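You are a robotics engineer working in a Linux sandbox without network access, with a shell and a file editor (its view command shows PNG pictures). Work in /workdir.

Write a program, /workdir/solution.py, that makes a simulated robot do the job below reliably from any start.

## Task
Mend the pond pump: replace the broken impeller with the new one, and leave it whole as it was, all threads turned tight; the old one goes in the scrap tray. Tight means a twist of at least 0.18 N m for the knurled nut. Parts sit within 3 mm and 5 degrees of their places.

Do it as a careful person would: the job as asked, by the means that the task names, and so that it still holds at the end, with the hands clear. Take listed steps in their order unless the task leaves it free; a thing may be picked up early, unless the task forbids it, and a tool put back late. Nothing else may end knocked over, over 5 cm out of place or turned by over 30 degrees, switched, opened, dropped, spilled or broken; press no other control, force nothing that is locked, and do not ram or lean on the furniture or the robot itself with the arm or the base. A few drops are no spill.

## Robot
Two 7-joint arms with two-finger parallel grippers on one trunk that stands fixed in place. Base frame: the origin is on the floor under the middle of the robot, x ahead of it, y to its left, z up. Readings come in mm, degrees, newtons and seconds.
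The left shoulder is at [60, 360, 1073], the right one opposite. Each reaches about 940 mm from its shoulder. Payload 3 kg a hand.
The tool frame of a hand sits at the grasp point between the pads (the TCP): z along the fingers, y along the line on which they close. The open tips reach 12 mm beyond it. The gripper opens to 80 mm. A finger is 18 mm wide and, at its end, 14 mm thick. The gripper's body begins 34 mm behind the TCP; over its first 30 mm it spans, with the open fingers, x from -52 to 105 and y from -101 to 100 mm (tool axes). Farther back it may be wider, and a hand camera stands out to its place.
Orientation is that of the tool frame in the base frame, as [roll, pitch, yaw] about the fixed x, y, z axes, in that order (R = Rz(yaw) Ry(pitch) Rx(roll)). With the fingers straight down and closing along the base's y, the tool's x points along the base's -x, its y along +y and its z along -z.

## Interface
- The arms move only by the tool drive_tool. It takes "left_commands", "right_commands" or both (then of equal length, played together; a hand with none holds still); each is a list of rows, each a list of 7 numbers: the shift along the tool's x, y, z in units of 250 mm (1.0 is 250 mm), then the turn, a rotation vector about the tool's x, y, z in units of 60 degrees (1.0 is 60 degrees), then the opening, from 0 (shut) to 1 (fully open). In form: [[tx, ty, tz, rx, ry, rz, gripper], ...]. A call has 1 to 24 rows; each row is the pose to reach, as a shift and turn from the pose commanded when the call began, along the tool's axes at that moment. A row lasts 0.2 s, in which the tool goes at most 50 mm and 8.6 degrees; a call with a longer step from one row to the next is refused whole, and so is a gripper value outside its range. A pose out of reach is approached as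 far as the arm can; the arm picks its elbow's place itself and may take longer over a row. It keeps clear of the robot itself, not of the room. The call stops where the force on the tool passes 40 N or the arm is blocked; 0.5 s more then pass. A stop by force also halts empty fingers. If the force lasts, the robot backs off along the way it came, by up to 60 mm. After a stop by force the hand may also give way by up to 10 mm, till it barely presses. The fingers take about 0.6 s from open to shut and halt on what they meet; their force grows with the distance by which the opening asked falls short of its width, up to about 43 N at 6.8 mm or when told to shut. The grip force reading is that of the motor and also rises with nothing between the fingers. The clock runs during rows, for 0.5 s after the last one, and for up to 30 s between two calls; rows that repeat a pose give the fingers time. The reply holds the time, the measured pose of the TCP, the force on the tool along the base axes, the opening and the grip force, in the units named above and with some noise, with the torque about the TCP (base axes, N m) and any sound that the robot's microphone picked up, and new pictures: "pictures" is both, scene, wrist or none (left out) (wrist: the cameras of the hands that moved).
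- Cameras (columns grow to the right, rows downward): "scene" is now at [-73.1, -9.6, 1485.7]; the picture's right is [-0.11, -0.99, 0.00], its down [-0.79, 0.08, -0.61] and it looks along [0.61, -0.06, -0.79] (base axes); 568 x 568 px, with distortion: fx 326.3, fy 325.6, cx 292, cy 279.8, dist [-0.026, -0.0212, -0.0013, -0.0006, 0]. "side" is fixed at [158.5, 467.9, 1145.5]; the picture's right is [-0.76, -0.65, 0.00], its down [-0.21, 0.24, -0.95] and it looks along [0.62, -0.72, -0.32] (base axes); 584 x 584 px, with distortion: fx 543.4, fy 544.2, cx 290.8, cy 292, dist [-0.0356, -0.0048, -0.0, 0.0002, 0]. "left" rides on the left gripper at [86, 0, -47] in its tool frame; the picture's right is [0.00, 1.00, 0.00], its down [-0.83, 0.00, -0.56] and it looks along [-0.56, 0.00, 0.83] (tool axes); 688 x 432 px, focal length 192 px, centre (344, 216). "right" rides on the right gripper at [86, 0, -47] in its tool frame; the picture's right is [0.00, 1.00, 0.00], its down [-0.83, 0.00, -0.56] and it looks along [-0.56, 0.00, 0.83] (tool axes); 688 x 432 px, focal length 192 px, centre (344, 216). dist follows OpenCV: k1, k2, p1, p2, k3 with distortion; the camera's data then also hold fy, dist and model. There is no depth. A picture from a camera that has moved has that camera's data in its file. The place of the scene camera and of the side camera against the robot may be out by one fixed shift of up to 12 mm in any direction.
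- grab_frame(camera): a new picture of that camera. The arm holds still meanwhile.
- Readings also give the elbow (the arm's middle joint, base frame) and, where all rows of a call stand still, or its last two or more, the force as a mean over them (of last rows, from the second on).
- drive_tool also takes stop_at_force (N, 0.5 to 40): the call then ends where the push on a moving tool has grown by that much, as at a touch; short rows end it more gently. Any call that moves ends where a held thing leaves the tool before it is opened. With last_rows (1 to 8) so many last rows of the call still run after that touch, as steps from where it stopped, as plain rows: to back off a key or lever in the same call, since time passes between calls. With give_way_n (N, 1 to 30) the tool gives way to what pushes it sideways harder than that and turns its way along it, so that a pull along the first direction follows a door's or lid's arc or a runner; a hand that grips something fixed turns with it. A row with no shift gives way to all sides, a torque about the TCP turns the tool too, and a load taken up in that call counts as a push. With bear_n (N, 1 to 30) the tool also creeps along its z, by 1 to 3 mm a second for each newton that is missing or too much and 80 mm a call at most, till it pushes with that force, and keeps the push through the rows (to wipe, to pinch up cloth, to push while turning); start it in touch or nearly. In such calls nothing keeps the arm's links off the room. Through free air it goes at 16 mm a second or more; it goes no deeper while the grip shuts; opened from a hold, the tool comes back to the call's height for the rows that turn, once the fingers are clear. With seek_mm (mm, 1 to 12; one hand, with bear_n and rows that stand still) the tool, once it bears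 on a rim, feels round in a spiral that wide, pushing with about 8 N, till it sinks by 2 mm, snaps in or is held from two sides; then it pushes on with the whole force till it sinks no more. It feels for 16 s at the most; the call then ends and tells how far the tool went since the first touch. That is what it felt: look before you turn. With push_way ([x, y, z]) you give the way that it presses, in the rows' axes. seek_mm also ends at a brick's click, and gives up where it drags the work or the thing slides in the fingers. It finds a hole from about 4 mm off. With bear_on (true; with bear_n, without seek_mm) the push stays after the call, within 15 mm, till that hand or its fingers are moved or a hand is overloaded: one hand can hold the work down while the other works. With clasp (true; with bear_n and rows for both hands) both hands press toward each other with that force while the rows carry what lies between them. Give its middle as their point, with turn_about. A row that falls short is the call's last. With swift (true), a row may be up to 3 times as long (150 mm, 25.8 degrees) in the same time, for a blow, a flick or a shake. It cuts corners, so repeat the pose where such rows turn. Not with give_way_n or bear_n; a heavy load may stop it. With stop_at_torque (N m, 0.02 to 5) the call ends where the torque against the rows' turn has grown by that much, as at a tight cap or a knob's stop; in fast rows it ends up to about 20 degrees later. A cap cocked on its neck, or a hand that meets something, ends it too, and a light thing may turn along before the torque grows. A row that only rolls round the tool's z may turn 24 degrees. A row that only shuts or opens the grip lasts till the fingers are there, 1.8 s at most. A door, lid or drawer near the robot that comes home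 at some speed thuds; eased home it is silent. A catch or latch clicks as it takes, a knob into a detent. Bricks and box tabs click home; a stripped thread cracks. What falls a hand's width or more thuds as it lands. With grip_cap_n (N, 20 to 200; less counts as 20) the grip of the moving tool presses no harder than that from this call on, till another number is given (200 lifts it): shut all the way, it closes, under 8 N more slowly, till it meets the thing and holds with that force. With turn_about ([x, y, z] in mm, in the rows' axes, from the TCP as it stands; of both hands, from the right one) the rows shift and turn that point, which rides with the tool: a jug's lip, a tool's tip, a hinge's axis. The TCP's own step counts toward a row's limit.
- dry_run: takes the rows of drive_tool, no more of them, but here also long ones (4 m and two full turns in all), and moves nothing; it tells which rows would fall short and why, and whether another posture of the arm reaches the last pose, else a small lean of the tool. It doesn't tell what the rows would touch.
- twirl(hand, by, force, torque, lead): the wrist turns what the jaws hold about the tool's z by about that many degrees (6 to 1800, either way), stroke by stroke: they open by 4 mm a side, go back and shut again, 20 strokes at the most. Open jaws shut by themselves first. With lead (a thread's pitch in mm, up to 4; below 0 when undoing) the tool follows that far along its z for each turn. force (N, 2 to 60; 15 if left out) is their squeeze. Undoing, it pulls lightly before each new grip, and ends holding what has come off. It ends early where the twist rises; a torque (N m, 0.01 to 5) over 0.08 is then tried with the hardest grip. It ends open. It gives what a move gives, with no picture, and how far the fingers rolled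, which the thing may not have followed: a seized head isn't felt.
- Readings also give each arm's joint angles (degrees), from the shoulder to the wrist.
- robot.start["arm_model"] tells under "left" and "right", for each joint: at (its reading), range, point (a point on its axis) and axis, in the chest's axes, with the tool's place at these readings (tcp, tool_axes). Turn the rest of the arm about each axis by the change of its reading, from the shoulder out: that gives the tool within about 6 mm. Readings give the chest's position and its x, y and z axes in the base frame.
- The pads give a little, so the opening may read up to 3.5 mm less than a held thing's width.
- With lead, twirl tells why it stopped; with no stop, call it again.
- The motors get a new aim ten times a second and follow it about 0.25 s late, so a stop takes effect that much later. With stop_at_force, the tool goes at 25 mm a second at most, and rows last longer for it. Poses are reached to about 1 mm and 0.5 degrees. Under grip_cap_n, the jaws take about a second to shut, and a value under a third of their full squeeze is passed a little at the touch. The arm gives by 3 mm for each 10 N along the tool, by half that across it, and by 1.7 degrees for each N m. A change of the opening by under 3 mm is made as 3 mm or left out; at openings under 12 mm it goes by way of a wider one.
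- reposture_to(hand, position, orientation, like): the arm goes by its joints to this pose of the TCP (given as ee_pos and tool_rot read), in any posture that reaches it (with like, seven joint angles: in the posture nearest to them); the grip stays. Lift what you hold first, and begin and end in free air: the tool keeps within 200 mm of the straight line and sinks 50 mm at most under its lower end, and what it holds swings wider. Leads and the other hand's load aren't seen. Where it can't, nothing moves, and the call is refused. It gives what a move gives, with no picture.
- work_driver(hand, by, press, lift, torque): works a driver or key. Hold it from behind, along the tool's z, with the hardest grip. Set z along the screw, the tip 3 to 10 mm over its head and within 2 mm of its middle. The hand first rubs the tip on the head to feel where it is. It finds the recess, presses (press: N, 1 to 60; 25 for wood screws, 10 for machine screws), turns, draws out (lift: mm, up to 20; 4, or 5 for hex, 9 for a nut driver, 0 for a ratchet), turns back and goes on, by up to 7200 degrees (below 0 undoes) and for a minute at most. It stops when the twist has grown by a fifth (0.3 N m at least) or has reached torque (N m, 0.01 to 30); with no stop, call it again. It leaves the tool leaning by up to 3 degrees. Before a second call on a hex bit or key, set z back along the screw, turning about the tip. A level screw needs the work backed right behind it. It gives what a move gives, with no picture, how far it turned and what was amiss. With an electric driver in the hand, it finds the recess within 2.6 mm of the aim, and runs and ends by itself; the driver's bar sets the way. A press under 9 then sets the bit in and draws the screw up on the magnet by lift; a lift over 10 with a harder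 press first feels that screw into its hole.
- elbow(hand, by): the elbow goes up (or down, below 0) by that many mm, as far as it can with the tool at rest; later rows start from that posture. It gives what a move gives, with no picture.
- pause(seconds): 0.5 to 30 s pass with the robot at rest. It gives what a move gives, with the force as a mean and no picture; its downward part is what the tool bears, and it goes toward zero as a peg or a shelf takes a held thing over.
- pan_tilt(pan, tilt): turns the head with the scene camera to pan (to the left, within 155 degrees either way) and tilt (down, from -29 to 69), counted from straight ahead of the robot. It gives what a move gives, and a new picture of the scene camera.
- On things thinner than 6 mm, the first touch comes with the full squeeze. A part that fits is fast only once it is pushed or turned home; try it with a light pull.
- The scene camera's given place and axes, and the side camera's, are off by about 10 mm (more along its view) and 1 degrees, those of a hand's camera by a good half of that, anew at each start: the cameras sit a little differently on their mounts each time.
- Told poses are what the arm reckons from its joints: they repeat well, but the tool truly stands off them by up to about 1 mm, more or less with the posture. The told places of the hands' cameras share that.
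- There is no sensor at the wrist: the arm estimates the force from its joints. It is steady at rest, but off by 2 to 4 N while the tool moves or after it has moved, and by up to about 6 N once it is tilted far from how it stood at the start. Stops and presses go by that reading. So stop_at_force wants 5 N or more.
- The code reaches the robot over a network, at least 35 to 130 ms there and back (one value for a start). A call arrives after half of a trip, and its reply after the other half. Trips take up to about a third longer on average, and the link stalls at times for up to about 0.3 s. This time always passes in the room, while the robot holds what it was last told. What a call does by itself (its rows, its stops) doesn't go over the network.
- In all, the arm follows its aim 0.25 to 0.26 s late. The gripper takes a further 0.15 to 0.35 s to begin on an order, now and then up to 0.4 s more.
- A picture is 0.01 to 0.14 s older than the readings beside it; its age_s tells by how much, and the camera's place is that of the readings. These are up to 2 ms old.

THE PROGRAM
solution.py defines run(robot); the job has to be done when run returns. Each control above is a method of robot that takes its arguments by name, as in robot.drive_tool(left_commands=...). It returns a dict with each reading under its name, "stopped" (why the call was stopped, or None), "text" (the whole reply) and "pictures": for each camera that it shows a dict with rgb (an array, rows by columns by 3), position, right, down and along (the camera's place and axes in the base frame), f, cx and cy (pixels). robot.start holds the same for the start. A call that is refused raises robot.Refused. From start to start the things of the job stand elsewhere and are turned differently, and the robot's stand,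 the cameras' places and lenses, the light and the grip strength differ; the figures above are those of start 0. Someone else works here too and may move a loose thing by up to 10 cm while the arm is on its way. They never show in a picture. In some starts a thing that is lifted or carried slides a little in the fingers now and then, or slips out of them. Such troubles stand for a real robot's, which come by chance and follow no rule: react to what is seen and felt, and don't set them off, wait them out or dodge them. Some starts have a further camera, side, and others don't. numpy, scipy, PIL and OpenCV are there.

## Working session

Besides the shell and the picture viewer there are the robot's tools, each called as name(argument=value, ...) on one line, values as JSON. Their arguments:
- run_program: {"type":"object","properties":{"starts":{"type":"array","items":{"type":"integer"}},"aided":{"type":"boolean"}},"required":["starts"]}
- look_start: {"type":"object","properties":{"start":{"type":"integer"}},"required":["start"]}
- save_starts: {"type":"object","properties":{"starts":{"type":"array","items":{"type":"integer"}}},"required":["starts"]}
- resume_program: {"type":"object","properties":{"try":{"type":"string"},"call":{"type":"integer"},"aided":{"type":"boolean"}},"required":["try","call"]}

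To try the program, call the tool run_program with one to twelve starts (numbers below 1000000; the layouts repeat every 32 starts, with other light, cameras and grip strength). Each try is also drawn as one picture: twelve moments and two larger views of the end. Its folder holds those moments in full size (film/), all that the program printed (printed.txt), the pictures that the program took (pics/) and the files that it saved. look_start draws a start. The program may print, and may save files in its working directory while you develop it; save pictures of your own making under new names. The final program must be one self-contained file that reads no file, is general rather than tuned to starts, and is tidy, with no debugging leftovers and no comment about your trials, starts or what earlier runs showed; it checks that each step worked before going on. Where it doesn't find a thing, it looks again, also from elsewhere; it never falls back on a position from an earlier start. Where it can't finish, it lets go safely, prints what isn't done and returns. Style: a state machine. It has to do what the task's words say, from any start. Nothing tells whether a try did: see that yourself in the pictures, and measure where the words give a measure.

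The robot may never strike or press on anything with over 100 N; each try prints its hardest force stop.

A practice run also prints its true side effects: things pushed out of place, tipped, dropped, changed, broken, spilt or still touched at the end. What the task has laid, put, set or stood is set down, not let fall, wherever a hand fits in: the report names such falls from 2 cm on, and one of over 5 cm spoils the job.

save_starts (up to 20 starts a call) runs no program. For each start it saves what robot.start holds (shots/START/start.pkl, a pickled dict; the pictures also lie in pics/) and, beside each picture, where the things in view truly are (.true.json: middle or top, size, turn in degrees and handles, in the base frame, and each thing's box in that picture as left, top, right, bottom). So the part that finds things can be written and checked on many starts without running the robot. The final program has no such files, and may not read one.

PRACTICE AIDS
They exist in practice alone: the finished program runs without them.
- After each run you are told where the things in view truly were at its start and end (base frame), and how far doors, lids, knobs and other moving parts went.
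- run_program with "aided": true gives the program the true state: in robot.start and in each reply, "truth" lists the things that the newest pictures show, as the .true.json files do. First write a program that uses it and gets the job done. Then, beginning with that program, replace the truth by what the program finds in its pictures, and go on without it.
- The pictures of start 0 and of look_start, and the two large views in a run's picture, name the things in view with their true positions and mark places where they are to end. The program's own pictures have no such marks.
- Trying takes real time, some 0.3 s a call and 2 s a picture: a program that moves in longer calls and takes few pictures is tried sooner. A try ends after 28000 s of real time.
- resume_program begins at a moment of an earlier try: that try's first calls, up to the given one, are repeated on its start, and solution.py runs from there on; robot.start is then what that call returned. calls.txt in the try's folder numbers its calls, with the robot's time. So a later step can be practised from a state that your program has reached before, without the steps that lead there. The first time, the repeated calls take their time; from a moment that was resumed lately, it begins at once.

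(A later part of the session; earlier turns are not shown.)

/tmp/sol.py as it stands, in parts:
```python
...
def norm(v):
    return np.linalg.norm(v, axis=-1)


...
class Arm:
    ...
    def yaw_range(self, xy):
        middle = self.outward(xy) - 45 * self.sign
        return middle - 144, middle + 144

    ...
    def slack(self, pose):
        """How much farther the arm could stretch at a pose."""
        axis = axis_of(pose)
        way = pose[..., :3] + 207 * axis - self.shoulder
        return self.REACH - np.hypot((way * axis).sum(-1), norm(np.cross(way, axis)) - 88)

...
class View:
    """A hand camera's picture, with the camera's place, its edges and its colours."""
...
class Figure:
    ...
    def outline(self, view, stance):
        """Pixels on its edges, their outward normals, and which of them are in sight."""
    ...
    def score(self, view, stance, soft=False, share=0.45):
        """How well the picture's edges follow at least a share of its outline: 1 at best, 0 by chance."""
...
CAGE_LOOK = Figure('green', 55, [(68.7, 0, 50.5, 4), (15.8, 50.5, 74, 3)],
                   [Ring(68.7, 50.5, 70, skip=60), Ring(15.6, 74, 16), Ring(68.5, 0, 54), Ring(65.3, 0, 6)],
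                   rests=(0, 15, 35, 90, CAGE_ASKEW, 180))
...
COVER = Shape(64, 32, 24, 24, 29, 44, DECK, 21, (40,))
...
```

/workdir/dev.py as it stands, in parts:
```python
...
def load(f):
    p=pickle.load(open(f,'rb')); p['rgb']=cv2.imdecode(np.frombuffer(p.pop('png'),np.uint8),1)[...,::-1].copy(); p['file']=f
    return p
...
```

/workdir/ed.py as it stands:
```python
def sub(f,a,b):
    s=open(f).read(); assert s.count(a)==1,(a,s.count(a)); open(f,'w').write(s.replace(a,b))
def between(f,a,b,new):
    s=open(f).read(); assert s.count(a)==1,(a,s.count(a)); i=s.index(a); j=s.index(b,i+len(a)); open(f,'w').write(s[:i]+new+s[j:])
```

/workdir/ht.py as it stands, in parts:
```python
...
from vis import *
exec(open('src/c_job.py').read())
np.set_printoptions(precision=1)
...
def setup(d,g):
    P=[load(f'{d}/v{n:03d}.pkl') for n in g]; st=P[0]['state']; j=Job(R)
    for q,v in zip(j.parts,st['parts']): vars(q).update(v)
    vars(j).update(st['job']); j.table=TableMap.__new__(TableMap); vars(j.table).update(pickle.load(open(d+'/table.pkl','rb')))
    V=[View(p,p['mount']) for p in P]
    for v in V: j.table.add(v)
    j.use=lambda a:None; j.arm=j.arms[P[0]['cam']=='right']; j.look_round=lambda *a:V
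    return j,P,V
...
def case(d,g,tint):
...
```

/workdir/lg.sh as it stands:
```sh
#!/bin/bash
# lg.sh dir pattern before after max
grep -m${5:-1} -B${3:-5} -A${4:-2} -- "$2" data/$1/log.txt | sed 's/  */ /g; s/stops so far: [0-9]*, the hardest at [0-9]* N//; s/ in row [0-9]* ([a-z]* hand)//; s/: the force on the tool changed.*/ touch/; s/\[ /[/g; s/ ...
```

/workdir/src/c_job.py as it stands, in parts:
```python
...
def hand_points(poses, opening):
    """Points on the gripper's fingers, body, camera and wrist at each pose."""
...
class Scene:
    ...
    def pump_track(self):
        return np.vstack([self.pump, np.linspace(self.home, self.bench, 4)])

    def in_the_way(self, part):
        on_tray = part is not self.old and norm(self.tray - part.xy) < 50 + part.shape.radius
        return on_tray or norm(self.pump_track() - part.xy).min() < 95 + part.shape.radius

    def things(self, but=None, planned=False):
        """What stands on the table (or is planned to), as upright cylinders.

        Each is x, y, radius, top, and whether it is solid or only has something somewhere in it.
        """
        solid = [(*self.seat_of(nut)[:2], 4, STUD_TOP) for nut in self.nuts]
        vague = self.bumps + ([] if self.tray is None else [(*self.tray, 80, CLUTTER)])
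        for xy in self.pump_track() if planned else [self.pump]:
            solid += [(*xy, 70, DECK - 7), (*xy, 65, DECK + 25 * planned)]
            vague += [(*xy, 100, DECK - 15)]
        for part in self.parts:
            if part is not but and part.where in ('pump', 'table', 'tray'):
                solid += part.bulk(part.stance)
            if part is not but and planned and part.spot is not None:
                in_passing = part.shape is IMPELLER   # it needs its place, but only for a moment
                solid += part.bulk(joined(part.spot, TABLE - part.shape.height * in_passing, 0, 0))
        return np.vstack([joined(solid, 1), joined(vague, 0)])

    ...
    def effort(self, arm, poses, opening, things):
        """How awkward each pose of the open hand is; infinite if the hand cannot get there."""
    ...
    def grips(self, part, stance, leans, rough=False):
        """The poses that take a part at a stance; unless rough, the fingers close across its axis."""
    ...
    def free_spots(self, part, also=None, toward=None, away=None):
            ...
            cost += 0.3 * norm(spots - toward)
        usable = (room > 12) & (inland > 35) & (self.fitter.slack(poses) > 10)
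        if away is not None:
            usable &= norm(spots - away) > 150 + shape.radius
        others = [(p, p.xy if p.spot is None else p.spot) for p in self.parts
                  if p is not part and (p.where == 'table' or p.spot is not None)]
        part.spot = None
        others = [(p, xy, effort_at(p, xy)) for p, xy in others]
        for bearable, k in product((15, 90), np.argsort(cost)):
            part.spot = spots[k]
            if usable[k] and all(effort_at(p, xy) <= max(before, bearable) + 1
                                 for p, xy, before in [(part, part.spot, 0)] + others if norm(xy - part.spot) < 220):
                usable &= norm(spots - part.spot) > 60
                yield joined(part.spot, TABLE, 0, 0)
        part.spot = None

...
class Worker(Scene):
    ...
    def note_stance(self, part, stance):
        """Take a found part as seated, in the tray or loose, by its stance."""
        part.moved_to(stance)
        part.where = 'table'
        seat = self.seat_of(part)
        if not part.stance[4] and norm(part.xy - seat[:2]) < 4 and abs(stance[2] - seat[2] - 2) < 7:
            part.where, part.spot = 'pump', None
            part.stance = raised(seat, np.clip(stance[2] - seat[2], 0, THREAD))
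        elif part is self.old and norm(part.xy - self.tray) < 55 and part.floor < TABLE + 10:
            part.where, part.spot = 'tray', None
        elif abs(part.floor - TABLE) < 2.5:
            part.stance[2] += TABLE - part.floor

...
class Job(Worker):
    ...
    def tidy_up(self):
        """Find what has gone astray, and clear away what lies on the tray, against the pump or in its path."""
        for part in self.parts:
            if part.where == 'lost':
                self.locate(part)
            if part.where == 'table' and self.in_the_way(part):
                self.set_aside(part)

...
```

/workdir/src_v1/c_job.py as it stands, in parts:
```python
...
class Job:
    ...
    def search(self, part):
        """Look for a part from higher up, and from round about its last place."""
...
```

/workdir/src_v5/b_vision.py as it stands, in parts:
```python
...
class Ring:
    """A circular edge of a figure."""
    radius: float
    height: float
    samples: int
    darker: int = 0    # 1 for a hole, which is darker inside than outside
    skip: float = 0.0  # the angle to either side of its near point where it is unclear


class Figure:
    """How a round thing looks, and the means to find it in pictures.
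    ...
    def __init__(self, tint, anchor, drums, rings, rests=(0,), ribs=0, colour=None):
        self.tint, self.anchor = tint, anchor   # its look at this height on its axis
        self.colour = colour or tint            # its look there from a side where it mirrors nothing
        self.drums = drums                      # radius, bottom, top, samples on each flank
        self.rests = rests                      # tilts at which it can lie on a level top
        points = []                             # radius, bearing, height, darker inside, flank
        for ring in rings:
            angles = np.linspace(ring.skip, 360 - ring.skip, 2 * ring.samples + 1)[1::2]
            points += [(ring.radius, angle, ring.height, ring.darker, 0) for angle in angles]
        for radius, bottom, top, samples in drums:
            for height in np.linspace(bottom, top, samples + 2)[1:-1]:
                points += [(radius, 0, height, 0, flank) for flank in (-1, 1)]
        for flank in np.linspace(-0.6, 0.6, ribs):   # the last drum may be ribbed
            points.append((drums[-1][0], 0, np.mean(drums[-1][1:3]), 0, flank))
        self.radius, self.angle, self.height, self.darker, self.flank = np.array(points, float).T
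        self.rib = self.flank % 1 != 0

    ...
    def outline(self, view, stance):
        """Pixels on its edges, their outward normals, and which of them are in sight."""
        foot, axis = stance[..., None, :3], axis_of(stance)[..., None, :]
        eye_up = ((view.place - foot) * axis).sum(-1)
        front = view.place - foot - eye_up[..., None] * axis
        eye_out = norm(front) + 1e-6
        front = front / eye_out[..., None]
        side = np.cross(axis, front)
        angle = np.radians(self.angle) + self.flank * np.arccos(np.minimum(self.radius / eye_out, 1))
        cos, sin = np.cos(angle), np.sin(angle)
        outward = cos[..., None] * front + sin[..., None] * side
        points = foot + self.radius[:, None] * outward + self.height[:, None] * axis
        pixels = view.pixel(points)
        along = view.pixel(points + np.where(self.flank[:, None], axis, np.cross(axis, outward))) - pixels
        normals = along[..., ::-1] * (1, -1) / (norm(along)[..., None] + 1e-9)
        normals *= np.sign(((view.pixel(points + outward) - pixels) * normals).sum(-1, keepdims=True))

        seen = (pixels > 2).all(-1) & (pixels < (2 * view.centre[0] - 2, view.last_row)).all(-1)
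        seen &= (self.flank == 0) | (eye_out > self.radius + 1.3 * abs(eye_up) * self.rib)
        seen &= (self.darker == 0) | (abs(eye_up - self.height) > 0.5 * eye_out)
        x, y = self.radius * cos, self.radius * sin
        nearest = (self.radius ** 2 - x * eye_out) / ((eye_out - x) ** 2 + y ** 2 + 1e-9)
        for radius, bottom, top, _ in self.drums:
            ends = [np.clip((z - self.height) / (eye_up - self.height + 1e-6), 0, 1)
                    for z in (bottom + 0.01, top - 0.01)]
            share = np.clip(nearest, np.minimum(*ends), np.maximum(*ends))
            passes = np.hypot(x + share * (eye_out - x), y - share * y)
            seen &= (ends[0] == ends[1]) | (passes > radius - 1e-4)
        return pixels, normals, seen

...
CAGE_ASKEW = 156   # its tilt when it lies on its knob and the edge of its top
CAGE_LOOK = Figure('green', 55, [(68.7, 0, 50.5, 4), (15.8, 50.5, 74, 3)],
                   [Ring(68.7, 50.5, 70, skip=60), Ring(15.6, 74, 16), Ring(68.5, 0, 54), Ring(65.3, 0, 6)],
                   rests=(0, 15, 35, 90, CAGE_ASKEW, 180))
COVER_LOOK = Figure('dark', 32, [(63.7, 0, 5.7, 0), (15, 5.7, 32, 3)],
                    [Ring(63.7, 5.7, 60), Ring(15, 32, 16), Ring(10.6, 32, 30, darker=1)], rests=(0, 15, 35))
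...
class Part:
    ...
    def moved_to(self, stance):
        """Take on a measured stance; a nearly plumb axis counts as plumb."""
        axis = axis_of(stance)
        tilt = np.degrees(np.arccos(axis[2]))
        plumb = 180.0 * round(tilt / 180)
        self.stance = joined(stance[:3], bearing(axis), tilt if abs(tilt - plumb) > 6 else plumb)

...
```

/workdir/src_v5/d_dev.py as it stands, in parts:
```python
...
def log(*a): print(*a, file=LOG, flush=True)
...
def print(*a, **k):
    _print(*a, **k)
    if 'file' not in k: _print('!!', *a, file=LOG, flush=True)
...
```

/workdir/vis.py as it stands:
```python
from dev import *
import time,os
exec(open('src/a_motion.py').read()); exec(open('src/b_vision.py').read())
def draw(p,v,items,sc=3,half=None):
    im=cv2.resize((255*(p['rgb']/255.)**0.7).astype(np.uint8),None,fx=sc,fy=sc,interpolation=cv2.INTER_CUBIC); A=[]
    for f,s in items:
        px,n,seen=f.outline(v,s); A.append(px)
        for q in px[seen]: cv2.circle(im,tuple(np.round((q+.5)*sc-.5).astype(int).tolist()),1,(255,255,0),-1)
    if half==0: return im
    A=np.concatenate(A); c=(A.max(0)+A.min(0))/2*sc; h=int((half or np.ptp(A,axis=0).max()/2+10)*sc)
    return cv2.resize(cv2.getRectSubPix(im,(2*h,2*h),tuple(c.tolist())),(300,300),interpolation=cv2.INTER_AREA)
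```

View /workdir/runs/032_start2022/film.png

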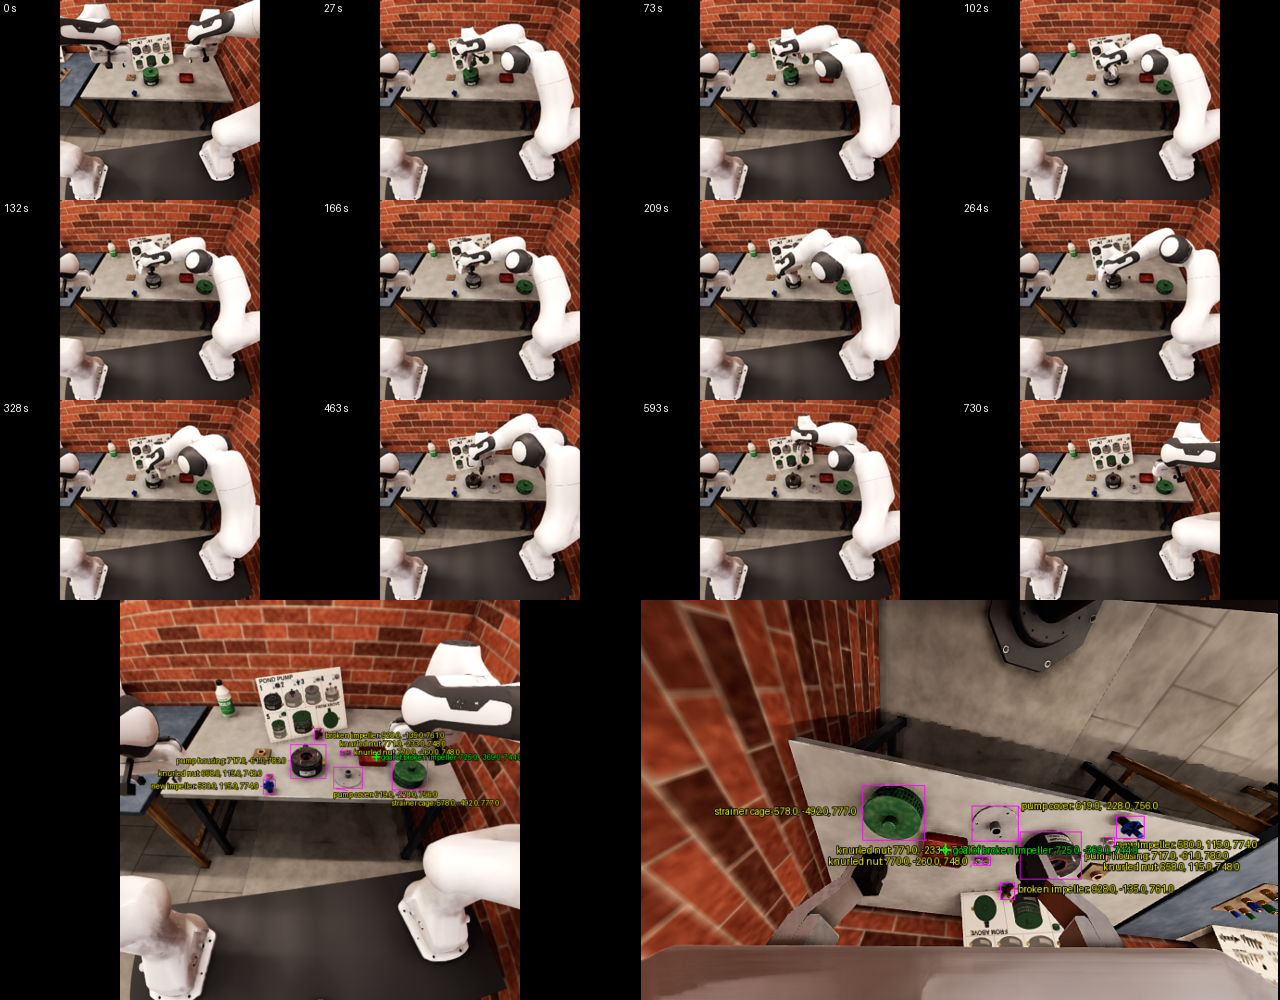

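```bash
cd /workdir && grep "= locate broken" data/032_start2022/log.txt | head -3; cat > /tmp/r1.py <<'E'
import sys; sys.path.insert(0,'/workdir')
from ht import *
j,P,V=setup('data/032_start2022',[41,42])
import re
l=[l for l in open('data/032_start2022/log.txt') if '= locate broken' in l][0]
j.old.stance=np.array(re.search(r'\[(.*?)\]',l).group(1).split(),float); j.old.where='table'; j.fitter=j.arms[1]
arm=j.arms[1]
for rough in (False,True):
    G=j.grips(j.old,j.old.stance,np.arange(-60,81,4),rough)
    s=arm.slack(G); pts=hand_points(G,80 if rough else 34); low=pts[...,2].min(1)
    lo,hi=arm.yaw_range(G[:,:2]); ok=(G[:,3]>lo)&(G[:,3]<hi)
    e=j.effort(arm,G,80 if rough else 34,j.things(j.old))
    for k in [k for k in np.argsort(-s) if ok[k]][:6]: print(rough,G[k],round(s[k],1),round(low[k],1),e[k])
E
python3 /tmp/r1.py; cat reach.py | head -40
```

```text
     = locate broken impeller table [ 899.7 -117.   750.6  -31.1   71.4]
     = locate broken impeller table [ 899.6 -117.1  750.4  -31.2   71.1]
     = locate broken impeller table [ 899.3 -117.3  750.7  -30.9   71.4]
False [ 950.  -147.4  770.4  148.9   64. ] -56.3 741.2 inf
False [ 950.  -147.4  770.4  148.9   68. ] -56.4 737.1 inf
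False [ 950.  -147.4  770.4  148.9   60. ] -56.7 745.3 inf
False [ 950.  -147.4  770.4  -31.1  -60. ] -56.7 708.6 inf
False [ 950.  -147.4  770.4  148.9   72. ] -57.0 733.3 inf
False [ 950.  -147.4  770.4  -31.1  -56. ] -57.6 716.0 inf
True [ 921.1 -137.1  755.4   28.9  -52. ] -21.6 708.6 inf
True [ 920.2 -133.5  755.4   -1.1  -52. ] -21.6 708.6 inf
True [ 920.2 -133.5  755.4  178.9   52. ] -21.6 739.1 inf
True [ 920.8 -135.3  755.7  193.9   48. ] -21.6 741.0 inf
True [ 920.8 -135.3  755.7   13.9  -48. ] -21.6 715.3 inf
True [ 919.8 -133.5  755.1  178.9   56. ] -21.7 734.4 inf
from summ import truth
import numpy as np
for s in range(32):
    th=truth(s)
    c=np.array(list(th['pump cover'])[0][:2]); yaw=list(th['pump cover'].values())[0]['yaw']
    n=[c+51*np.array([np.cos(np.radians(yaw+a)),np.sin(np.radians(yaw+a))]) for a in (0,120,240)]
    L=np.array([60,360]);R=np.array([60,-360])
    f=lambda p:'%3.0f/%3.0f'%(np.linalg.norm(p-L),np.linalg.norm(p-R))
    imp=np.array(list(th['new impeller'])[0][:2]); tr=np.array(list(th['scrap tray'])[0][:2])
    print(s,'c',f(c),'nuts',[f(p) for p in n],'imp',f(imp),'tray',f(tr))
```

```bash
cd /workdir && ls runs/032_start2022; grep -l "= locate broken impeller tray" data/*/log.txt; grep -h -B12 "= locate broken impeller tray" data/*/log.txt | grep "INJECT\|locate broken" ; echo; grep "= locate .* pump \[" data/*/log.txt | cut -c1-140; echo; for f in data/02[0-4]*/log.txt data/03[12]*/log.txt; do grep -B1 "slipped out" $f | grep -v "^!!\|INJECT\|^--" | sed 's/  */ /g' | cut -c1-130 | sed "s|^|$(echo $f | cut -d/ -f2) |"; done
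```

```text
calls.txt
film
film.png
log.txt
printed.txt
solution.py
data/020_start37/log.txt
data/021_start78/log.txt
data/021_start82/log.txt
data/024_start82/log.txt
     = locate broken impeller tray [796.7 107.6 743.6   0.    0. ]
     = locate broken impeller tray [ 803.4 -127.   754.9    4.1   70.7]
     = locate broken impeller tray [ 743.4 -196.2  742.9    0.     0. ]
     = locate broken impeller tray [ 741.6 -194.8  743.3    0.     0. ]

data/021_start66/log.txt:     = locate broken impeller pump [747.3 162.4 762.3 -18.6   0. ]
data/021_start74/log.txt:     = locate strainer cage pump [683.8  40.2 803.3   0.    0. ]
data/021_start75/log.txt:     = locate broken impeller pump [726.2 159.7 763.5  23.4   0. ]
data/021_start76/log.txt:     = locate broken impeller pump [723.4 -98.8 762.   15.8   0. ]
data/024_start156/log.txt:     = locate broken impeller pump [745.9 122.4 762.4  26.8   0. ]
data/032_start2014/log.txt:     = locate broken impeller pump [665.4 331.5 762.  -57.6   0. ]
data/032_start2019/log.txt:     = locate knurled nut pump [ 735.3 -116.9  822.1   59.8    0. ]
data/032_start2019/log.txt:     = locate broken impeller pump [710.1 -73.1 762.   59.2   0. ]
data/032_start2021/log.txt:     = locate pump cover pump [703.4 365.5 810.1 -19.    0. ]

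020_start40 465 1024s r nuts_on.install.bring_over.travel._play [ 658.5 -357.2 773.6 150.6 0.7] F [ 1.8 -1.5 0.1] T -0.02 g 3.9 stopped in row
021_start74 24 64s l cage_off.pick._lift.lift.rise._play [ 683.8 40. 915.6 -120.1 -0.2] F [-1.4 -1.2 -0.2] T -0.12 g 0.0 stopped in row 2 (lef
021_start74 459 1163s l nuts_on.install.bring_over.travel._play [670.4 -17.5 854.8 -75.1 -0. ] F [-1.4 -1.3 0.7] T -0.04 g 15.0 stopped in row
021_start81 346 711s l nuts_on.install.bring_over.travel._play [672.7 171.3 855.9 -53.1 0.2] F [ 0. -1.5 -0.5] T -0.28 g 20.5 stopped in row 7
021_start81 564 1259s l cage_on.install.bring_over.travel._play [811.4 315.5 853.4 15.1 -0.1] F [ 1.7 -1. -0.2] T -0.24 g 0.0 stopped in row 4
021_start83 366 868s l nuts_on.install.bring_over.travel._play [701.2 163.9 854.7 -58.2 0.1] F [-0.6 1.2 -0.1] T -0.16 g 12.3 stopped in row 9
022_start106 209 465s l new_in.install.bring_over.travel [ 697.8 107.6 882.9 -134.8 -0.2] F [-1.8 1.3 -0.7] T 0.01 g 0.0 stopped in row 10 (lef
022_start119 452 909s l cage_on.install.bring_over.travel [ 795.4 409.5 855.5 -120.2 -0.2] F [-0.8 0.7 0.4] T -0.09 g 0.0 stopped in row 6 (lef
022_start127 248 531s r nuts_on.install.bring_over.travel [ 758. -221.3 830. 71.6 -0.1] F [ 0.4 1.3 -0.5] T -0.08 g 10.2 stopped in row 4 (righ
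023_start1014 404 859s r nuts_on.install.bring_over.travel [ 692.1 -324.3 768.7 91.4 -0. ] F [-1.2 0.7 0.6] T 0.02 g 18.5 stopped in row 6 (righ
024_start130 81 198s l nuts_off.put.bring_over.travel._play [717.6 271. 852.3 -34.4 0. ] F [ 0.4 0.5 -1.8] T 0.13 g 10.4 stopped in row 8 (left
024_start131 36 112s r cage_off.put.bring_over.travel._play [ 757. -160.7 920.6 15.2 -0. ] F [-0.2 1.9 0.6] T -0.06 g 0.0 stopped in row 6 (rig
024_start74 183 448s l old_out.put.bring_over.travel._play [ 571.3 154.8 820. -128.1 0.1] F [-2.8 -0.3 0.6] T -0.04 g 0.0 stopped in row 9 (le
031_start2000 408 883s r nuts_on.install.set_aside.put.bring_over.travel [ 601.9 -266.9 770.2 135.1 7.9] F [-0.7 0.3 -1. ] T 0.15 g 21.0 stopped
032_start2016 249 563s r nuts_on.install.bring_over.travel._play [ 770.1 -161.6 829.8 142.5 0.2] F [ 1. -0.8 -2.1] T -0.23 g 7.6 stopped in row 
032_start2019 178 427s r nuts_off._lift.lift.rise._play [ 734.9 -117.2 854.3 104.8 0.2] F [-1.9 -1.1 1.2] T -0.01 g 19.8 stopped in row 3 (right
032_start2019 244 621s l new_in.install.set_aside.put.bring_over.travel._play [803.7 101.9 853.5 -15.1 -16.4] F [1.2 1.1 0.9] T 0.0 g 0.0 stoppe
032_start2019 572 1337s r cage_on.install.bring_over.travel._play [ 773.5 -406. 863.8 -35. -0.1] F [ 0.5 -1. 0.6] T 0.28 g 0.0 stopped in row 5 
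032_start2020 263 663s l new_in.install.bring_over.travel._play [723.3 108.5 901.9 -75. 0.2] F [0.4 0.2 0.5] T 0.05 g 0.0 stopped in row 4 (left
032_start2021 172 398s l cover_off.pick._lift.lift.rise._play [703.1 366.3 854.6 -49. 0.1] F [ 0.8 -0.9 0.1] T -0.13 g 0.0 stopped in row 4 (lef
032_start2022 169 378s r nuts_off.put.feel_down.rise._play [657.9 116.1 769.8 -47.2 0.1] F [0.5 0.5 1.8] T 0.13 g 20.3 stopped in row 5 (right h
```

```bash
cd /workdir && W=230 ./lg.sh 032_start2012 "^545 " 0 50 | grep -v "look_round\|= find\|free_hand"| head -42; grep -A1 "^49[6-9] \|^50[0-9] \|^51[0-9] \|^52[0-6] " data/032_start2012/log.txt | grep -o "^[0-9]* \|pic.*" | tr '\n' ' ' | cut -c1-1500
```

```text
545 1502s l cage_on.install.set_aside.pick.reach_round.look.travel [658 514.7 850 -36.3 -19.6] F [-1.9 -1.2 0.6] T 0.15 g 56.2
 pic 109 
 = sight strainer cage table [724.4 466.2 811.6 147.7 93.4]
 = plan_move strainer cage cost 199 grip [667 502.5 807.5 -32.3 -16.] leave [665.2 521.6 827.4 -32.3 57.4] stance [684.8 509.1 763.5 147.7 20.]
546 1504s l cage_on.install.set_aside.pick.reach_round [659.2 506.9 838.6 -32.2 -15.9] F [-0.9 0.1 0.3] T 0.1 g 56.2
547 1506s l cage_on.install.set_aside.pick.reach_round.creep [664 505.2 822.9 -32.2 -16.3] F [-1.6 0.7 1.2] T 0.17 g 56.2 stopped touch
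548 1507s l cage_on.install.set_aside.pick.reach_round.creep [664.3 505.7 822.8 -32 -16.3] F [-1.7 0.6 3.1] T 0.01 g 56.2 stopped touch
!! Trying to press the cage on: the hand met something beside the strainer cage.
===== cage_on after call 550
 = plan_move strainer cage cost 235 grip [667 502.5 807.5 -32.3 -48.] leave [674 516 808 -32.3 45.4] stance [674 516 740 147.7 0.]
551 1512s l cage_on.install.set_aside.pick.reach_round.look.travel [638.4 518.6 905.4 -32.4 -47.2] F [-1.5 0.6 1.2] T 0.22 g 56.2
552 1515s l cage_on.install.set_aside.pick.reach_round.look.travel.creep [637.7 519.5 837.2 -32.4 -47.2] F [-0.6 -0.7 -0.6] T 0.18 g 56.2
553 1516s l cage_on.install.set_aside.pick.reach_round.look.travel [637.8 519.5 837.3 -32.4 -47.2] F [-0.8 -0.9 -0.8] T 0.19 g 56.2
 pic 110 strainer cage [731, 497, 810] y56 t90
!! Trying to press the cage on: the strainer cage is not where it was.
 pic 111 strainer cage [730, 491, 809] y70 t93
 pic 112 strainer cage [727, 493, 808] y55 t90
 = hunt green 0.62[742.1 483.8 808.7 144.9 87.1] 0.47[738.7 483.9 809.4 142.9 90.3] 0.44[700.5 512.9 809.5 325 91.9]
 pic 113 
 pic 114 
 pic 115 
 = hunt green 0.82[697.4 515 808 325 89.2] 0.62[696.5 513.8 810.6 325 89.2] 0.51[697.5 514.7 810 325.1 89.7]
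 = examine strainer cage True table [697.4 515 808.7 -35 89.2]
 = locate strainer cage table [697.4 515 808.7 -35 89.2]
===== cage_on after call 560
 = plan_move strainer cage cost 310 grip [753.1 476 809.7 -35 0.] leave [672.1 494.9 836.6 -95 -45.2] stance [676.3 541.9 787.7 -95 44.]
561 1592s l cage_on.install.set_aside.pick.reach_round.look.travel [752.4 475.2 900.1 -35.1 0.8] F [-0.4 0.9 0.4] T 0.04 g 56.2 cpu 38.7
562 1595s l cage_on.install.set_aside.pick.reach_round.look.travel.creep [752.2 476.3 853.3 -35.2 0.8] F [0.5 -0.6 1.8] T 0.07 g 56.2
563 1596s l cage_on.install.set_aside.pick.reach_round.look.travel [752.3 476.3 853.7 -35.2 0.8] F [0.4 -0.5 1.9] T 0.08 g 56.2
 pic 116 
 = sight strainer cage table [696.9 513.9 808.7 -34.8 89.2]
 = plan_move strainer cage cost 301 grip [752.7 475.1 809.7 -34.8 0.] leave [672.2 494.9 836.6 -94.8 -45.2] stance [676.2 542 787.7 -94.8 44.]
564 1597s l cage_on.install.set_aside.pick.reach_round [752.2 475.8 841.5 -34.7 0.9] F [-0.2 -0.5 1.] T 0.22 g 56.2
565 1599s l cage_on.install.set_aside.pick.reach_round.creep [751.5 475.1 808.9 -34.7 0.9] F [-1 -0.3 1.] T 0.07 g 56.2
566 1600s l cage_on.install.set_aside.pick.shut_on.jaws [751.5 474.9 808.8 -34.6 0.9] F [-0.8 -0.5 0.9] T 0.1 g 30.8
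567 1604s l cage_on.install.set_aside.put.bring_over.travel [671.3 496 870.9 -94.3 -44.9] F [-0.3 0.4 -1.] T -0.03 g 30.8
568 1606s l cage_on.install.set_aside.put.bring_over.travel.creep [671.5 496.1 854.3 -94.3 -44.9] F [-0.7 0.2 -1.3] T -0.11 g 30.8
496    pic 81 strainer cage [724, 486, 810] y56 t90 497    pic 82  498    pic 83  499    pic 84  500    pic 85 strainer cage [717, 476, 809] y57 t90 501    pic 86 strainer cage [714, 472, 808] y56 t90 502    pic 87  503    pic 88  504  pick.reach_round.look.travel._play [760.3 442.7 907.  -33.5  31.9] F [ 0.6 -0.1 -0.4] T -0.05 g 56.2 cpu 29.3 505  pick.reach_round.look.travel.creep._play [760.4 442.8 850.2 -33.6  31.9] F [1.1 0.6 0.8] T -0.01 g 56.2 506  pick.reach_round.look.travel._play [760.4 442.8 850.1 -33.6  31.9] F [1.2 0.7 0.7] T 0.0 g 56.2   pic 89  507  508  509    pic 90  510    pic 91  511    pic 92  512    pic 93  513    pic 94  514  pick.reach_round.look.travel._play [759.2 442.8 903.7 -33.4  31.9] F [ 1.1 -1.2  0.2] T -0.14 g 56.2 cpu 20.2 515  pick.reach_round.look.travel.creep._play [758.9 442.6 847.4 -33.5  32. ] F [1.5 0.2 0.7] T -0.02 g 56.2 516  pick.reach_round.look.travel._play [759.  442.5 847.5 -33.5  32. ] F [1.5 0.2 0.7] T -0.03 g 56.2   pic 95  517  518  519    pic 96  520    pic 97  521    pic 98  522    pic 99  523    pic 100  524  pick.reach_round.look.travel._play [642.7 520.4 904.6 -33.5 -43.8] F [-2.5 -0.5 -0.6] T 0.13 g 56.2 cpu 30.0 525  pick.reach_round.look.travel.creep._play [642.5 520.4 840.2 -33.5 -43.7] F [-1.3 -1.3 -0.5] T 0.2 g 56.2 526  pick.reach_round.look.travel._play [642.4 520.5 840.6 -33.5 -43.7] F [-1.5 -1.5 -0.7] T 0.19 g 56.2   pic 101  
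```

```bash
cd /workdir && cat dev.py | head -30; cat > /tmp/v1.py <<'E'
import sys; sys.path.insert(0,'/workdir')
from vis import *
d='data/032_start2012'; S=np.array([683,493.6,808.7,-33.6,89.8]); ims=[]
for n in (81,82,83,89,95,116,98,99,100):
    p=load(f'{d}/v{n:03d}.pkl'); v=View(p,p['mount']); s=S+(10,14,0,0,0) if n<84 else S if n<116 else np.array([696.9,513.9,808.7,-34.8,89.2])
    print(n,CAGE_LOOK.score(v,s),CAGE_LOOK.score(v,s,share=.15),CAGE_LOOK.outline(v,s)[2].sum(), CAGE_LOOK.score(v,np.array([725.7,465.7,809.1,146.6,90.9])))
    ims.append(cv2.resize(draw(p,v,[(CAGE_LOOK,s)],2,0),(550,346),interpolation=cv2.INTER_AREA))
cv2.imwrite('pics/m.png',np.vstack([np.hstack(ims[k:k+3]) for k in (0,3,6)])[...,::-1])
E
python3 /tmp/v1.py
```

```text
import pickle,glob,cv2,numpy as np
from scipy.spatial.transform import Rotation as Rot
np.set_printoptions(precision=2, suppress=True, linewidth=200)
def load(f):
    p=pickle.load(open(f,'rb')); p['rgb']=cv2.imdecode(np.frombuffer(p.pop('png'),np.uint8),1)[...,::-1].copy(); p['file']=f
    return p
def loadall(pat): return [load(f) for f in sorted(glob.glob(pat))]
def tool(p):
    r=p['read'];h=p['cam']
    return np.array(r[h+'_ee_pos']),Rot.from_euler('xyz',r[h+'_tool_rot'],degrees=True).as_matrix()
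def grid(ims,cols,out='pics/m.png',sc=1,labels=None):
    ims=[np.dstack([i]*3) if i.ndim==2 else i for i in ims]
    ims=[cv2.resize(np.ascontiguousarray(i),None,fx=sc,fy=sc,interpolation=cv2.INTER_CUBIC if sc>1 else cv2.INTER_AREA) for i in ims]
    if labels:
        for i,l in zip(ims,labels): cv2.putText(i,str(l),(3,14),0,0.45,(255,255,0),1)
    H=max(i.shape[0] for i in ims);W=max(i.shape[1] for i in ims);rows=(len(ims)+cols-1)//cols
    g=np.zeros((rows*H,cols*W,3),np.uint8)
    for k,i in enumerate(ims): g[k//cols*H:k//cols*H+i.shape[0],k%cols*W:k%cols*W+i.shape[1]]=i
    cv2.imwrite(out,g[...,::-1])
def tr(p,name): return [t for t in p['truth'] if t['name']==name]
81 0.7757349368853126 0.7757349368853126 90 0.1323313055066831
82 0.753381349109187 0.753381349109187 72 0.3103399081510183
83 0.7914933634172886 0.7914933634172886 90 0.1867539838850286
89 0.12507485428206472 0.37522456284619415 14 0.12417114803447044
95 0.13102299563182607 0.3930689868954782 14 0.07117760608831553
116 0.580852952773346 0.633657766661832 66 0.18246088422674667
98 0.769563305132942 0.769563305132942 90 0.727262050511936
99 0.7105074047540958 0.7105074047540958 72 0.6865729462439892
100 0.7909080295192527 0.7909080295192527 79 0.7154201971878873
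```

View /workdir/pics/m.png

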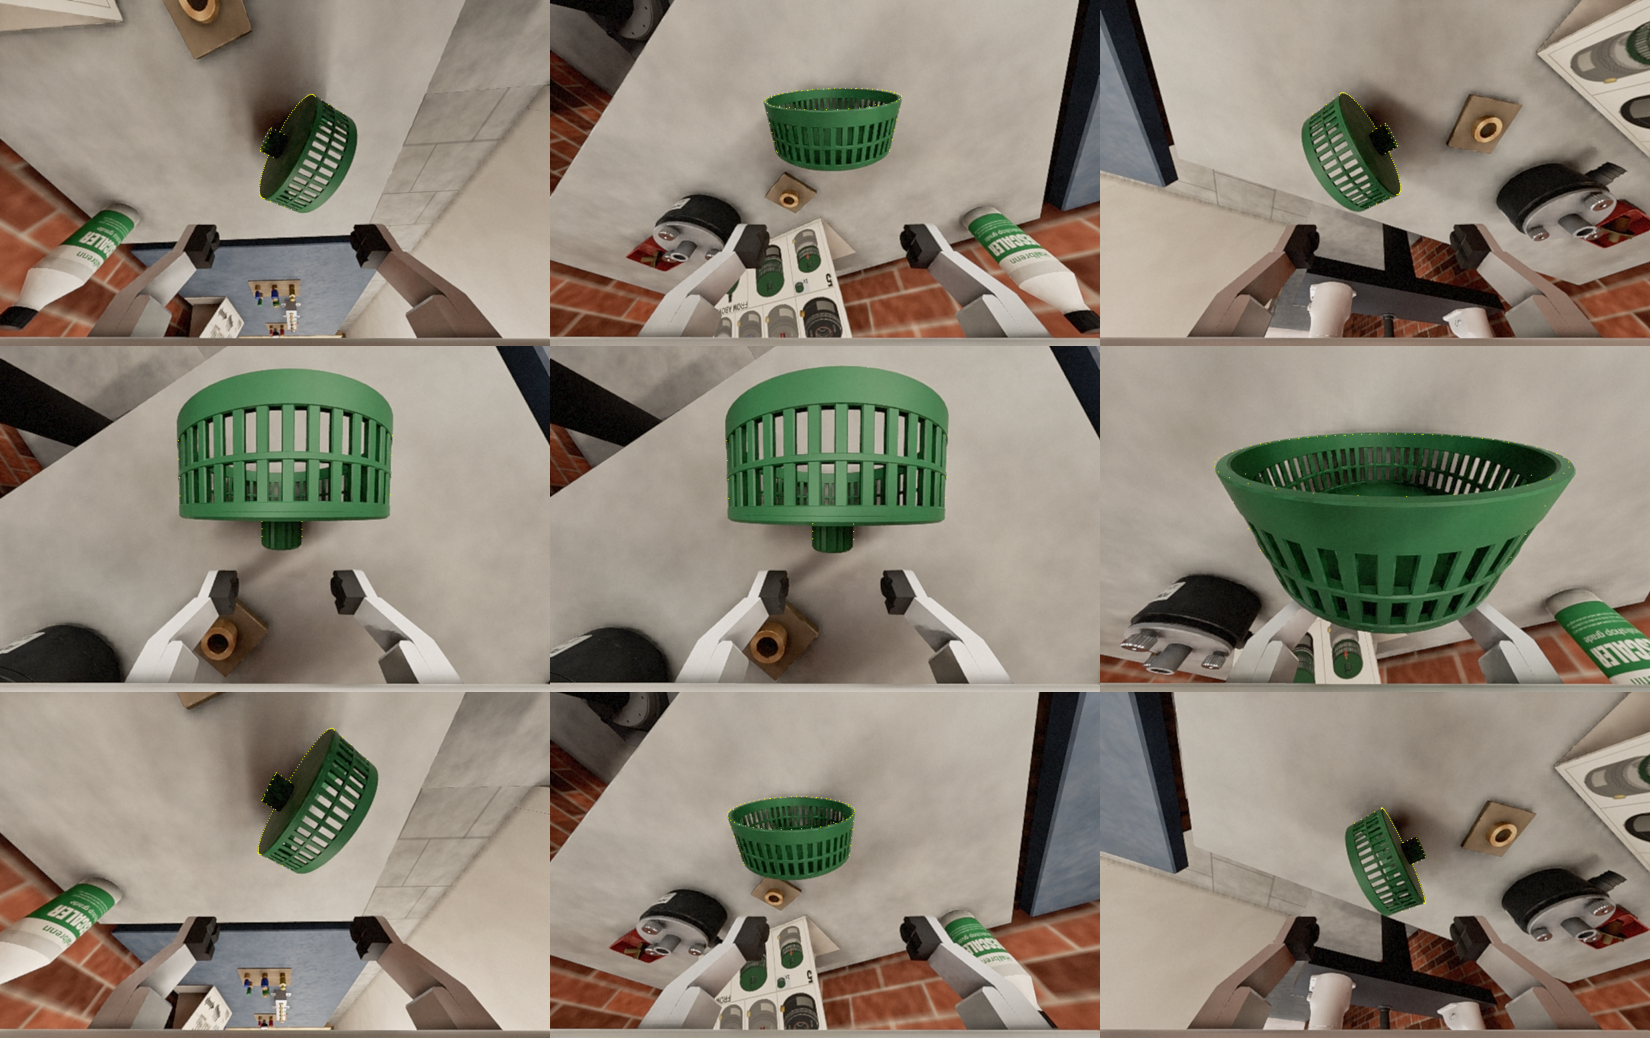

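```bash
cd /workdir && sed -n 30,60p ht.py; cat hs.py
```

```text
    c,s=F[0]; txt+=f"{c:.2f} {mid(s)} t{tl(s):.0f}"
    other=[c for c,o in F if norm(mid(o)-mid(s))>25]
    if T:
        e=norm(mid(s)-T['centre']); bad=e>(4 if close else 15) or close and (abs(tl(s)-T['tilt'])>8 or c<0.5)
        txt+=f" | err {e:.1f} t{T['tilt']} next {max(other,default=0):.2f}"+(f" BAD {T['centre']}" if bad else '')
    else: txt+=' | no truth'
    return txt
if __name__=='__main__':
    from multiprocessing import Pool
    cv2.setNumThreads(1)
    H=[h for h in pickle.load(open('data/hunts.pkl','rb')) if eval(sys.argv[1],dict(d=h[0],g=h[1],t=h[2]))]
    with Pool(2) as pool:
        for r in pool.starmap(case,H,1): print(' '.join(r.split()))
"""collect stored searches into data/hunts.pkl"""
import pickle,glob,os,re,numpy as np
H=[]
for d in sorted(glob.glob('data/0*_start*')):
    if d<'data/020' or not os.path.exists(d+'/log.txt'): continue
    group=[]; last=''
    for l in open(d+'/log.txt'):
        if re.match(r'\d+ \d+s',l): last=l
        m=re.match(r' +pic (\d+)',l)
        if m and '.scan.look_round' in last: group.append(int(m.group(1)))
        if '= hunt' in l and group: H.append((d,group,l.split()[2])); group=[]
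pickle.dump(H,open('data/hunts.pkl','wb')); print(len(H))
```

```bash
cd /workdir && python3 hs.py && python3 - <<'E'
from ed import *
b='src/b_vision.py'; c='src/c_job.py'
sub(b,"""    darker: int = 0    # 1 for a hole, which is darker inside than outside
    skip: float = 0.0  # the angle to either side of its near point where it is unclear
""","""    darker: int = 0    # 1 for a hole, which is darker inside than outside
    faint: float = 0   # the angle to either side of its near point where it is unclear from above
""")
sub(b,"""# radius, bearing, height, darker inside, flank
""","""# radius, bearing, height, darker inside, faint, flank
""")
sub(b,"""            angles = np.linspace(ring.skip, 360 - ring.skip, 2 * ring.samples + 1)[1::2]
            points += [(ring.radius, angle, ring.height, ring.darker, 0) for angle in angles]
""","""            angles = np.linspace(-180, 180, 2 * ring.samples + 1)[1::2]
            points += [(ring.radius, angle, ring.height, ring.darker, abs(angle) < ring.faint, 0) for angle in angles]
""")
sub(b,"[(radius, 0, height, 0, flank) for","[(radius, 0, height, 0, 0, flank) for")
sub(b,"np.mean(drums[-1][1:3]), 0, flank))","np.mean(drums[-1][1:3]), 0, 0, flank))")
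sub(b,"self.height, self.darker, self.flank = np","self.height, self.darker, self.faint, self.flank = np")
sub(b,"""        x, y = self.radius * cos, self.radius * sin
""","""        seen &= (self.faint == 0) | (axis[..., 2] < 0.5)
        x, y = self.radius * cos, self.radius * sin
""")
between(b,"CAGE_LOOK = Figure(","COVER_LOOK =","""CAGE_LOOK = Figure('green', 40, [(68.7, 0, 50.5, 4), (15.8, 50.5, 74, 5)],
                   [Ring(68.7, 50.5, 72, faint=60), Ring(15.8, 74, 16), Ring(68.7, 0, 48, faint=180), Ring(65.3, 0, 6)],
                   rests=(0, 15, 35, 90, CAGE_ASKEW, 180))
""")
sub(c,"""        part.moved_to(stance)
        part.where = 'table'
""","""        part.moved_to(stance)
        part.where, part.spot = 'table', None
""")
sub(c,"part.where, part.spot = 'pump', None","part.where = 'pump'")
sub(c,"part.where, part.spot = 'tray', None","part.where = 'tray'")
E
awk 'length>120{print FILENAME": "FNR}' src/[a-c]_*.py; (OMP_NUM_THREADS=1 python3 ht.py "t=='green'" > /tmp/h_g.txt 2>&1; echo done >> /tmp/h_g.txt) & sleep 570; cat /tmp/h_g.txt
```

```text
995
```

```bash
cd /workdir && python3 - <<'E'
from ed import *
c='src/c_job.py'
between(c,"    def in_the_way(self, part):","\n    def things",'''    def in_the_way(self, part):
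        """Whether a part lies against the pump, in its path, on the tray or on the place kept for the cover."""
        needed = [(xy, 95) for xy in self.pump_track()]
        if part is not self.old:
            needed.append((self.tray, 50))
        if part is not self.cover and self.cover.spot is not None:
            needed.append((self.cover.spot, COVER.radius + 8))
        return any(norm(xy - part.xy) < radius + part.shape.radius for xy, radius in needed)
''')
sub(c,'"""Find what has gone astray, and clear away what lies on the tray, against the pump or in its path."""','"""Find what has gone astray, and clear away what lies in the way."""')
sub(c,"product((15, 90), np.argsort(cost))","product((15, 90, 300), np.argsort(cost))")
E
sleep 400; cat /tmp/h_g.txt
```

```text
(no output)
```

```bash
cd /workdir && python3 -c "
import pickle;H=pickle.load(open('data/hunts.pkl','rb'));print(sum(h[2]=='green' for h in H))"; for i in $(seq 56); do grep -q done /tmp/h_g.txt && break; sleep 10; done; cat /tmp/h_g.txt; ps aux | grep ht.py | head -4
```

```text
96
agent    15340  0.0  0.0   4320  2660 ?        S    12:23   0:00 grep ht.py
```

```bash
cd /workdir && for i in $(seq 56); do grep -q done /tmp/h_g.txt && break; sleep 10; done; cut -c1-120 /tmp/h_g.txt | sed 's/_start/ /; s/green //'
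```

```text
multiprocessing.pool.RemoteTraceback: 
"""
Traceback (most recent call last):
  File "/workdir/ht.py", line 19, in case
    j,P,V=setup(d,g); part=[q for q in j.parts if q.where=='lost' and q.figure.tint==tint][0]
          ~~~~~^^^^^
  File "/workdir/ht.py", line 9, in setup
    vars(j).update(st['job']); j.table=TableMap.__new__(TableMap); vars(j.table).update(pickle.load(open(d+'/table.pkl',
                                                                                                    ~~~~^^^^^^^^^^^^^^^^
FileNotFoundError: [Errno 2] No such file or directory: 'data/025 131/table.pkl'
"""

The above exception was the direct cause of the following exception:

Traceback (most recent call last):
  File "/workdir/ht.py", line 42, in <module>
    for r in pool.starmap(case,H,1): print(' '.join(r.split()))
             ~~~~~~~~~~~~^^^^^^^^^^
FileNotFoundError: [Errno 2] No such file or directory: 'data/025 131/table.pkl'
done
```

```bash
cd /workdir && cp data/024_start131/table.pkl data/025_start131/; python3 - <<'E'
from ed import *
sub('ht.py',"if __name__","def case1(h):\n    try: return case(*h)\n    except Exception as e: return f'{h} ERR {e!r}'\nif __name__")
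sub('ht.py',"for r in pool.starmap(case,H,1): print(' '.join(r.split()))","for r in pool.imap(case1,H,1): print(' '.join(r.split()),flush=True)")
E
(OMP_NUM_THREADS=1 python3 ht.py "t=='green' and len(g)==3" > /tmp/h_g.txt 2>&1; echo done >> /tmp/h_g.txt) & for i in $(seq 57); do sleep 10; grep -q done /tmp/h_g.txt && break; done; wc -l /tmp/h_g.txt
```

```text
29 /tmp/h_g.txt
```

```bash
cd /workdir && for i in $(seq 57); do grep -q done /tmp/h_g.txt && break; sleep 10; done; cut -c1-120 /tmp/h_g.txt | sed 's/_start/ /; s/green //'
```

```text
020 39 214x3 64s 0.91 [ 763.6 -436.3 777.1] t0 | err 0.8 t0 next 0.20
020 43 81x3 66s 0.91 [647.7 -20.5 777.2] t0 | err 0.6 t0 next 0.25
021 74 18x3 86s 0.43 [682.5 39.5 848.2] t7 | err 7.3 t0 next 0.22 BAD [684.0, 40.0, 841.0]
021 81 98x3 66s 0.83 [816.2 352.2 777.1] t0 | err 0.3 t0 next 0.16
021 81 107x3 61s 0.86 [806.4 353. 777.1] t0 | err 0.4 t0 next 0.00
021 86 23x3 72s 0.70 [ 793.8 -129.7 816.8] t48 | err 1.3 t49 next 0.28
021 86 27x3 48s 0.91 [ 770.3 -526.4 777.2] t0 | err 0.7 t0 next 0.37
021 91 18x3 81s 0.88 [ 696.6 -142.5 814.6] t42 | err 2.6 t44 next 0.55
021 91 22x3 54s 0.92 [ 635.1 -548.3 777.3] t0 | err 1.7 t0 next 0.00
022 119 63x3 54s 0.96 [807.2 453.4 777.2] t0 | no truth
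024 131 23x3 37s 0.83 [ 785.8 -265.4 783.4] t179 | err 0.6 t180 next 0.44
024 134 93x3 44s 0.95 [ 610.4 -429.2 792.3] t14 | err 0.6 t13 next 0.00
024 134 97x3 43s 0.93 [ 554.6 -580.8 777.3] t0 | err 1.0 t0 next 0.19
024 143 85x3 48s 1.05 [757.2 432.1 777. ] t0 | err 1.2 t0 next 0.19
024 151 225x3 56s 0.89 [690.3 467.8 777.2] t0 | err 0.5 t0 next 0.21
025 131 3x3 49s 0.85 [ 785.5 -265.1 783.6] t180 | err 0.8 t180 next 0.35
('data/026 131', [3, 4, 5], 'green') ERR FileNotFoundError(2, 'No such file or directory')
('data/026 131', [7, 8, 9], 'green') ERR FileNotFoundError(2, 'No such file or directory')
('data/026 131', [12, 13, 14], 'green') ERR FileNotFoundError(2, 'No such file or directory')
('data/026 131', [19, 20, 21], 'green') ERR FileNotFoundError(2, 'No such file or directory')
('data/026 131', [28, 29, 30], 'green') ERR FileNotFoundError(2, 'No such file or directory')
('data/026 131', [35, 36, 37], 'green') ERR FileNotFoundError(2, 'No such file or directory')
('data/026 131', [38, 39, 40], 'green') ERR FileNotFoundError(2, 'No such file or directory')
('data/026 131', [45, 46, 47], 'green') ERR FileNotFoundError(2, 'No such file or directory')
('data/026 131', [48, 49, 50], 'green') ERR FileNotFoundError(2, 'No such file or directory')
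027 131 3x3 48s 0.83 [ 785.6 -265.1 783.5] t180 | err 0.7 t180 next 0.37
027 131 7x3 40s 1.02 [ 760.9 -531.8 779.8] t156 | err 0.8 t156 next 0.44
027 131 14x3 38s 0.97 [ 761.1 -532.1 779.9] t156 | err 0.2 t156 next 0.42
027 131 20x3 39s 1.01 [ 761.4 -532.3 779.9] t156 | err 0.5 t156 next 0.49
028 131 3x3 43s 0.81 [ 785.6 -265.1 783.6] t180 | err 0.7 t180 next 0.33
028 131 7x3 36s 1.00 [ 762.9 -532.4 779.7] t156 | err 0.5 t156 next 0.59
029 131 3x3 40s 0.87 [ 785.5 -265.2 783.6] t180 | err 0.8 t180 next 0.46
029 131 7x3 35s 0.97 [ 765.2 -530.9 780.1] t156 | err 0.3 t156 next 0.46
030 131 3x3 44s 0.83 [ 785.6 -265.2 783.7] t180 | err 0.8 t180 next 0.33
030 131 7x3 33s 0.94 [ 789.9 -474.5 777.9] t180 | err 1.0 t180 next 0.25
030 131 12x3 43s 0.91 [ 790.2 -474.3 777.5] t180 | err 0.6 t180 next 0.35
030 131 16x3 17s 0.85 [ 788.4 -485.1 810. ] t89 | err 0.6 t90 next 0.26
030 131 20x3 43s 0.93 [ 761.8 -531.6 777.3] t0 | err 0.7 t0 next 0.26
032 2012 18x3 45s 1.02 [698.4 410.7 777.6] t180 | err 0.8 t180 next 0.47
032 2012 81x3 20s 0.98 [724.1 486.4 809.7] t89 | err 0.5 t90 next 0.33
032 2012 86x3 18s 0.96 [714.6 472.6 809.1] t90 | err 1.4 t90 next 0.30
032 2012 92x3 44s 0.60 [694. 486.2 809. ] t90 | err 24.6 t90 next 0.34 BAD [714.0, 472.0, 808.0]
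032 2012 98x3 21s 0.95 [714.8 472.8 808.8] t89 | err 1.4 t90 next 0.32
032 2012 104x3 24s 1.02 [715.4 472.6 808.3] t89 | err 1.5 t90 next 0.27
032 2012 113x3 27s 1.02 [728.2 493.6 808.4] t90 | err 1.4 t90 next 0.51
032 2012 117x3 27s 0.97 [674.8 544.1 777.4] t0 | err 0.9 t0 next 0.00
032 2013 18x3 52s 0.99 [ 667.8 -207.7 777.8] t180 | err 0.8 t180 next 0.54
032 2015 86x3 48s 0.92 [ 548.5 -444.4 777.3] t0 | err 0.9 t0 next 0.27
032 2017 98x3 60s 1.02 [638.8 442.5 777. ] t0 | err 0.9 t0 next 0.00
032 2018 99x3 45s 0.95 [767.5 361.7 789.9] t11 | err 0.5 t11 next 0.00
032 2018 103x3 45s 0.93 [746.8 452.3 777.5] t0 | err 0.9 t0 next 0.00
032 2019 99x3 57s 0.98 [ 778.7 -475.2 777.3] t0 | err 0.5 t0 next 0.00
032 2019 108x3 58s 0.92 [ 790.8 -430.5 777.4] t0 | err 0.7 t0 next 0.15
032 2023 100x3 51s 0.93 [ 686.4 -367.3 777.3] t0 | err 1.0 t0 next 0.19
done
```

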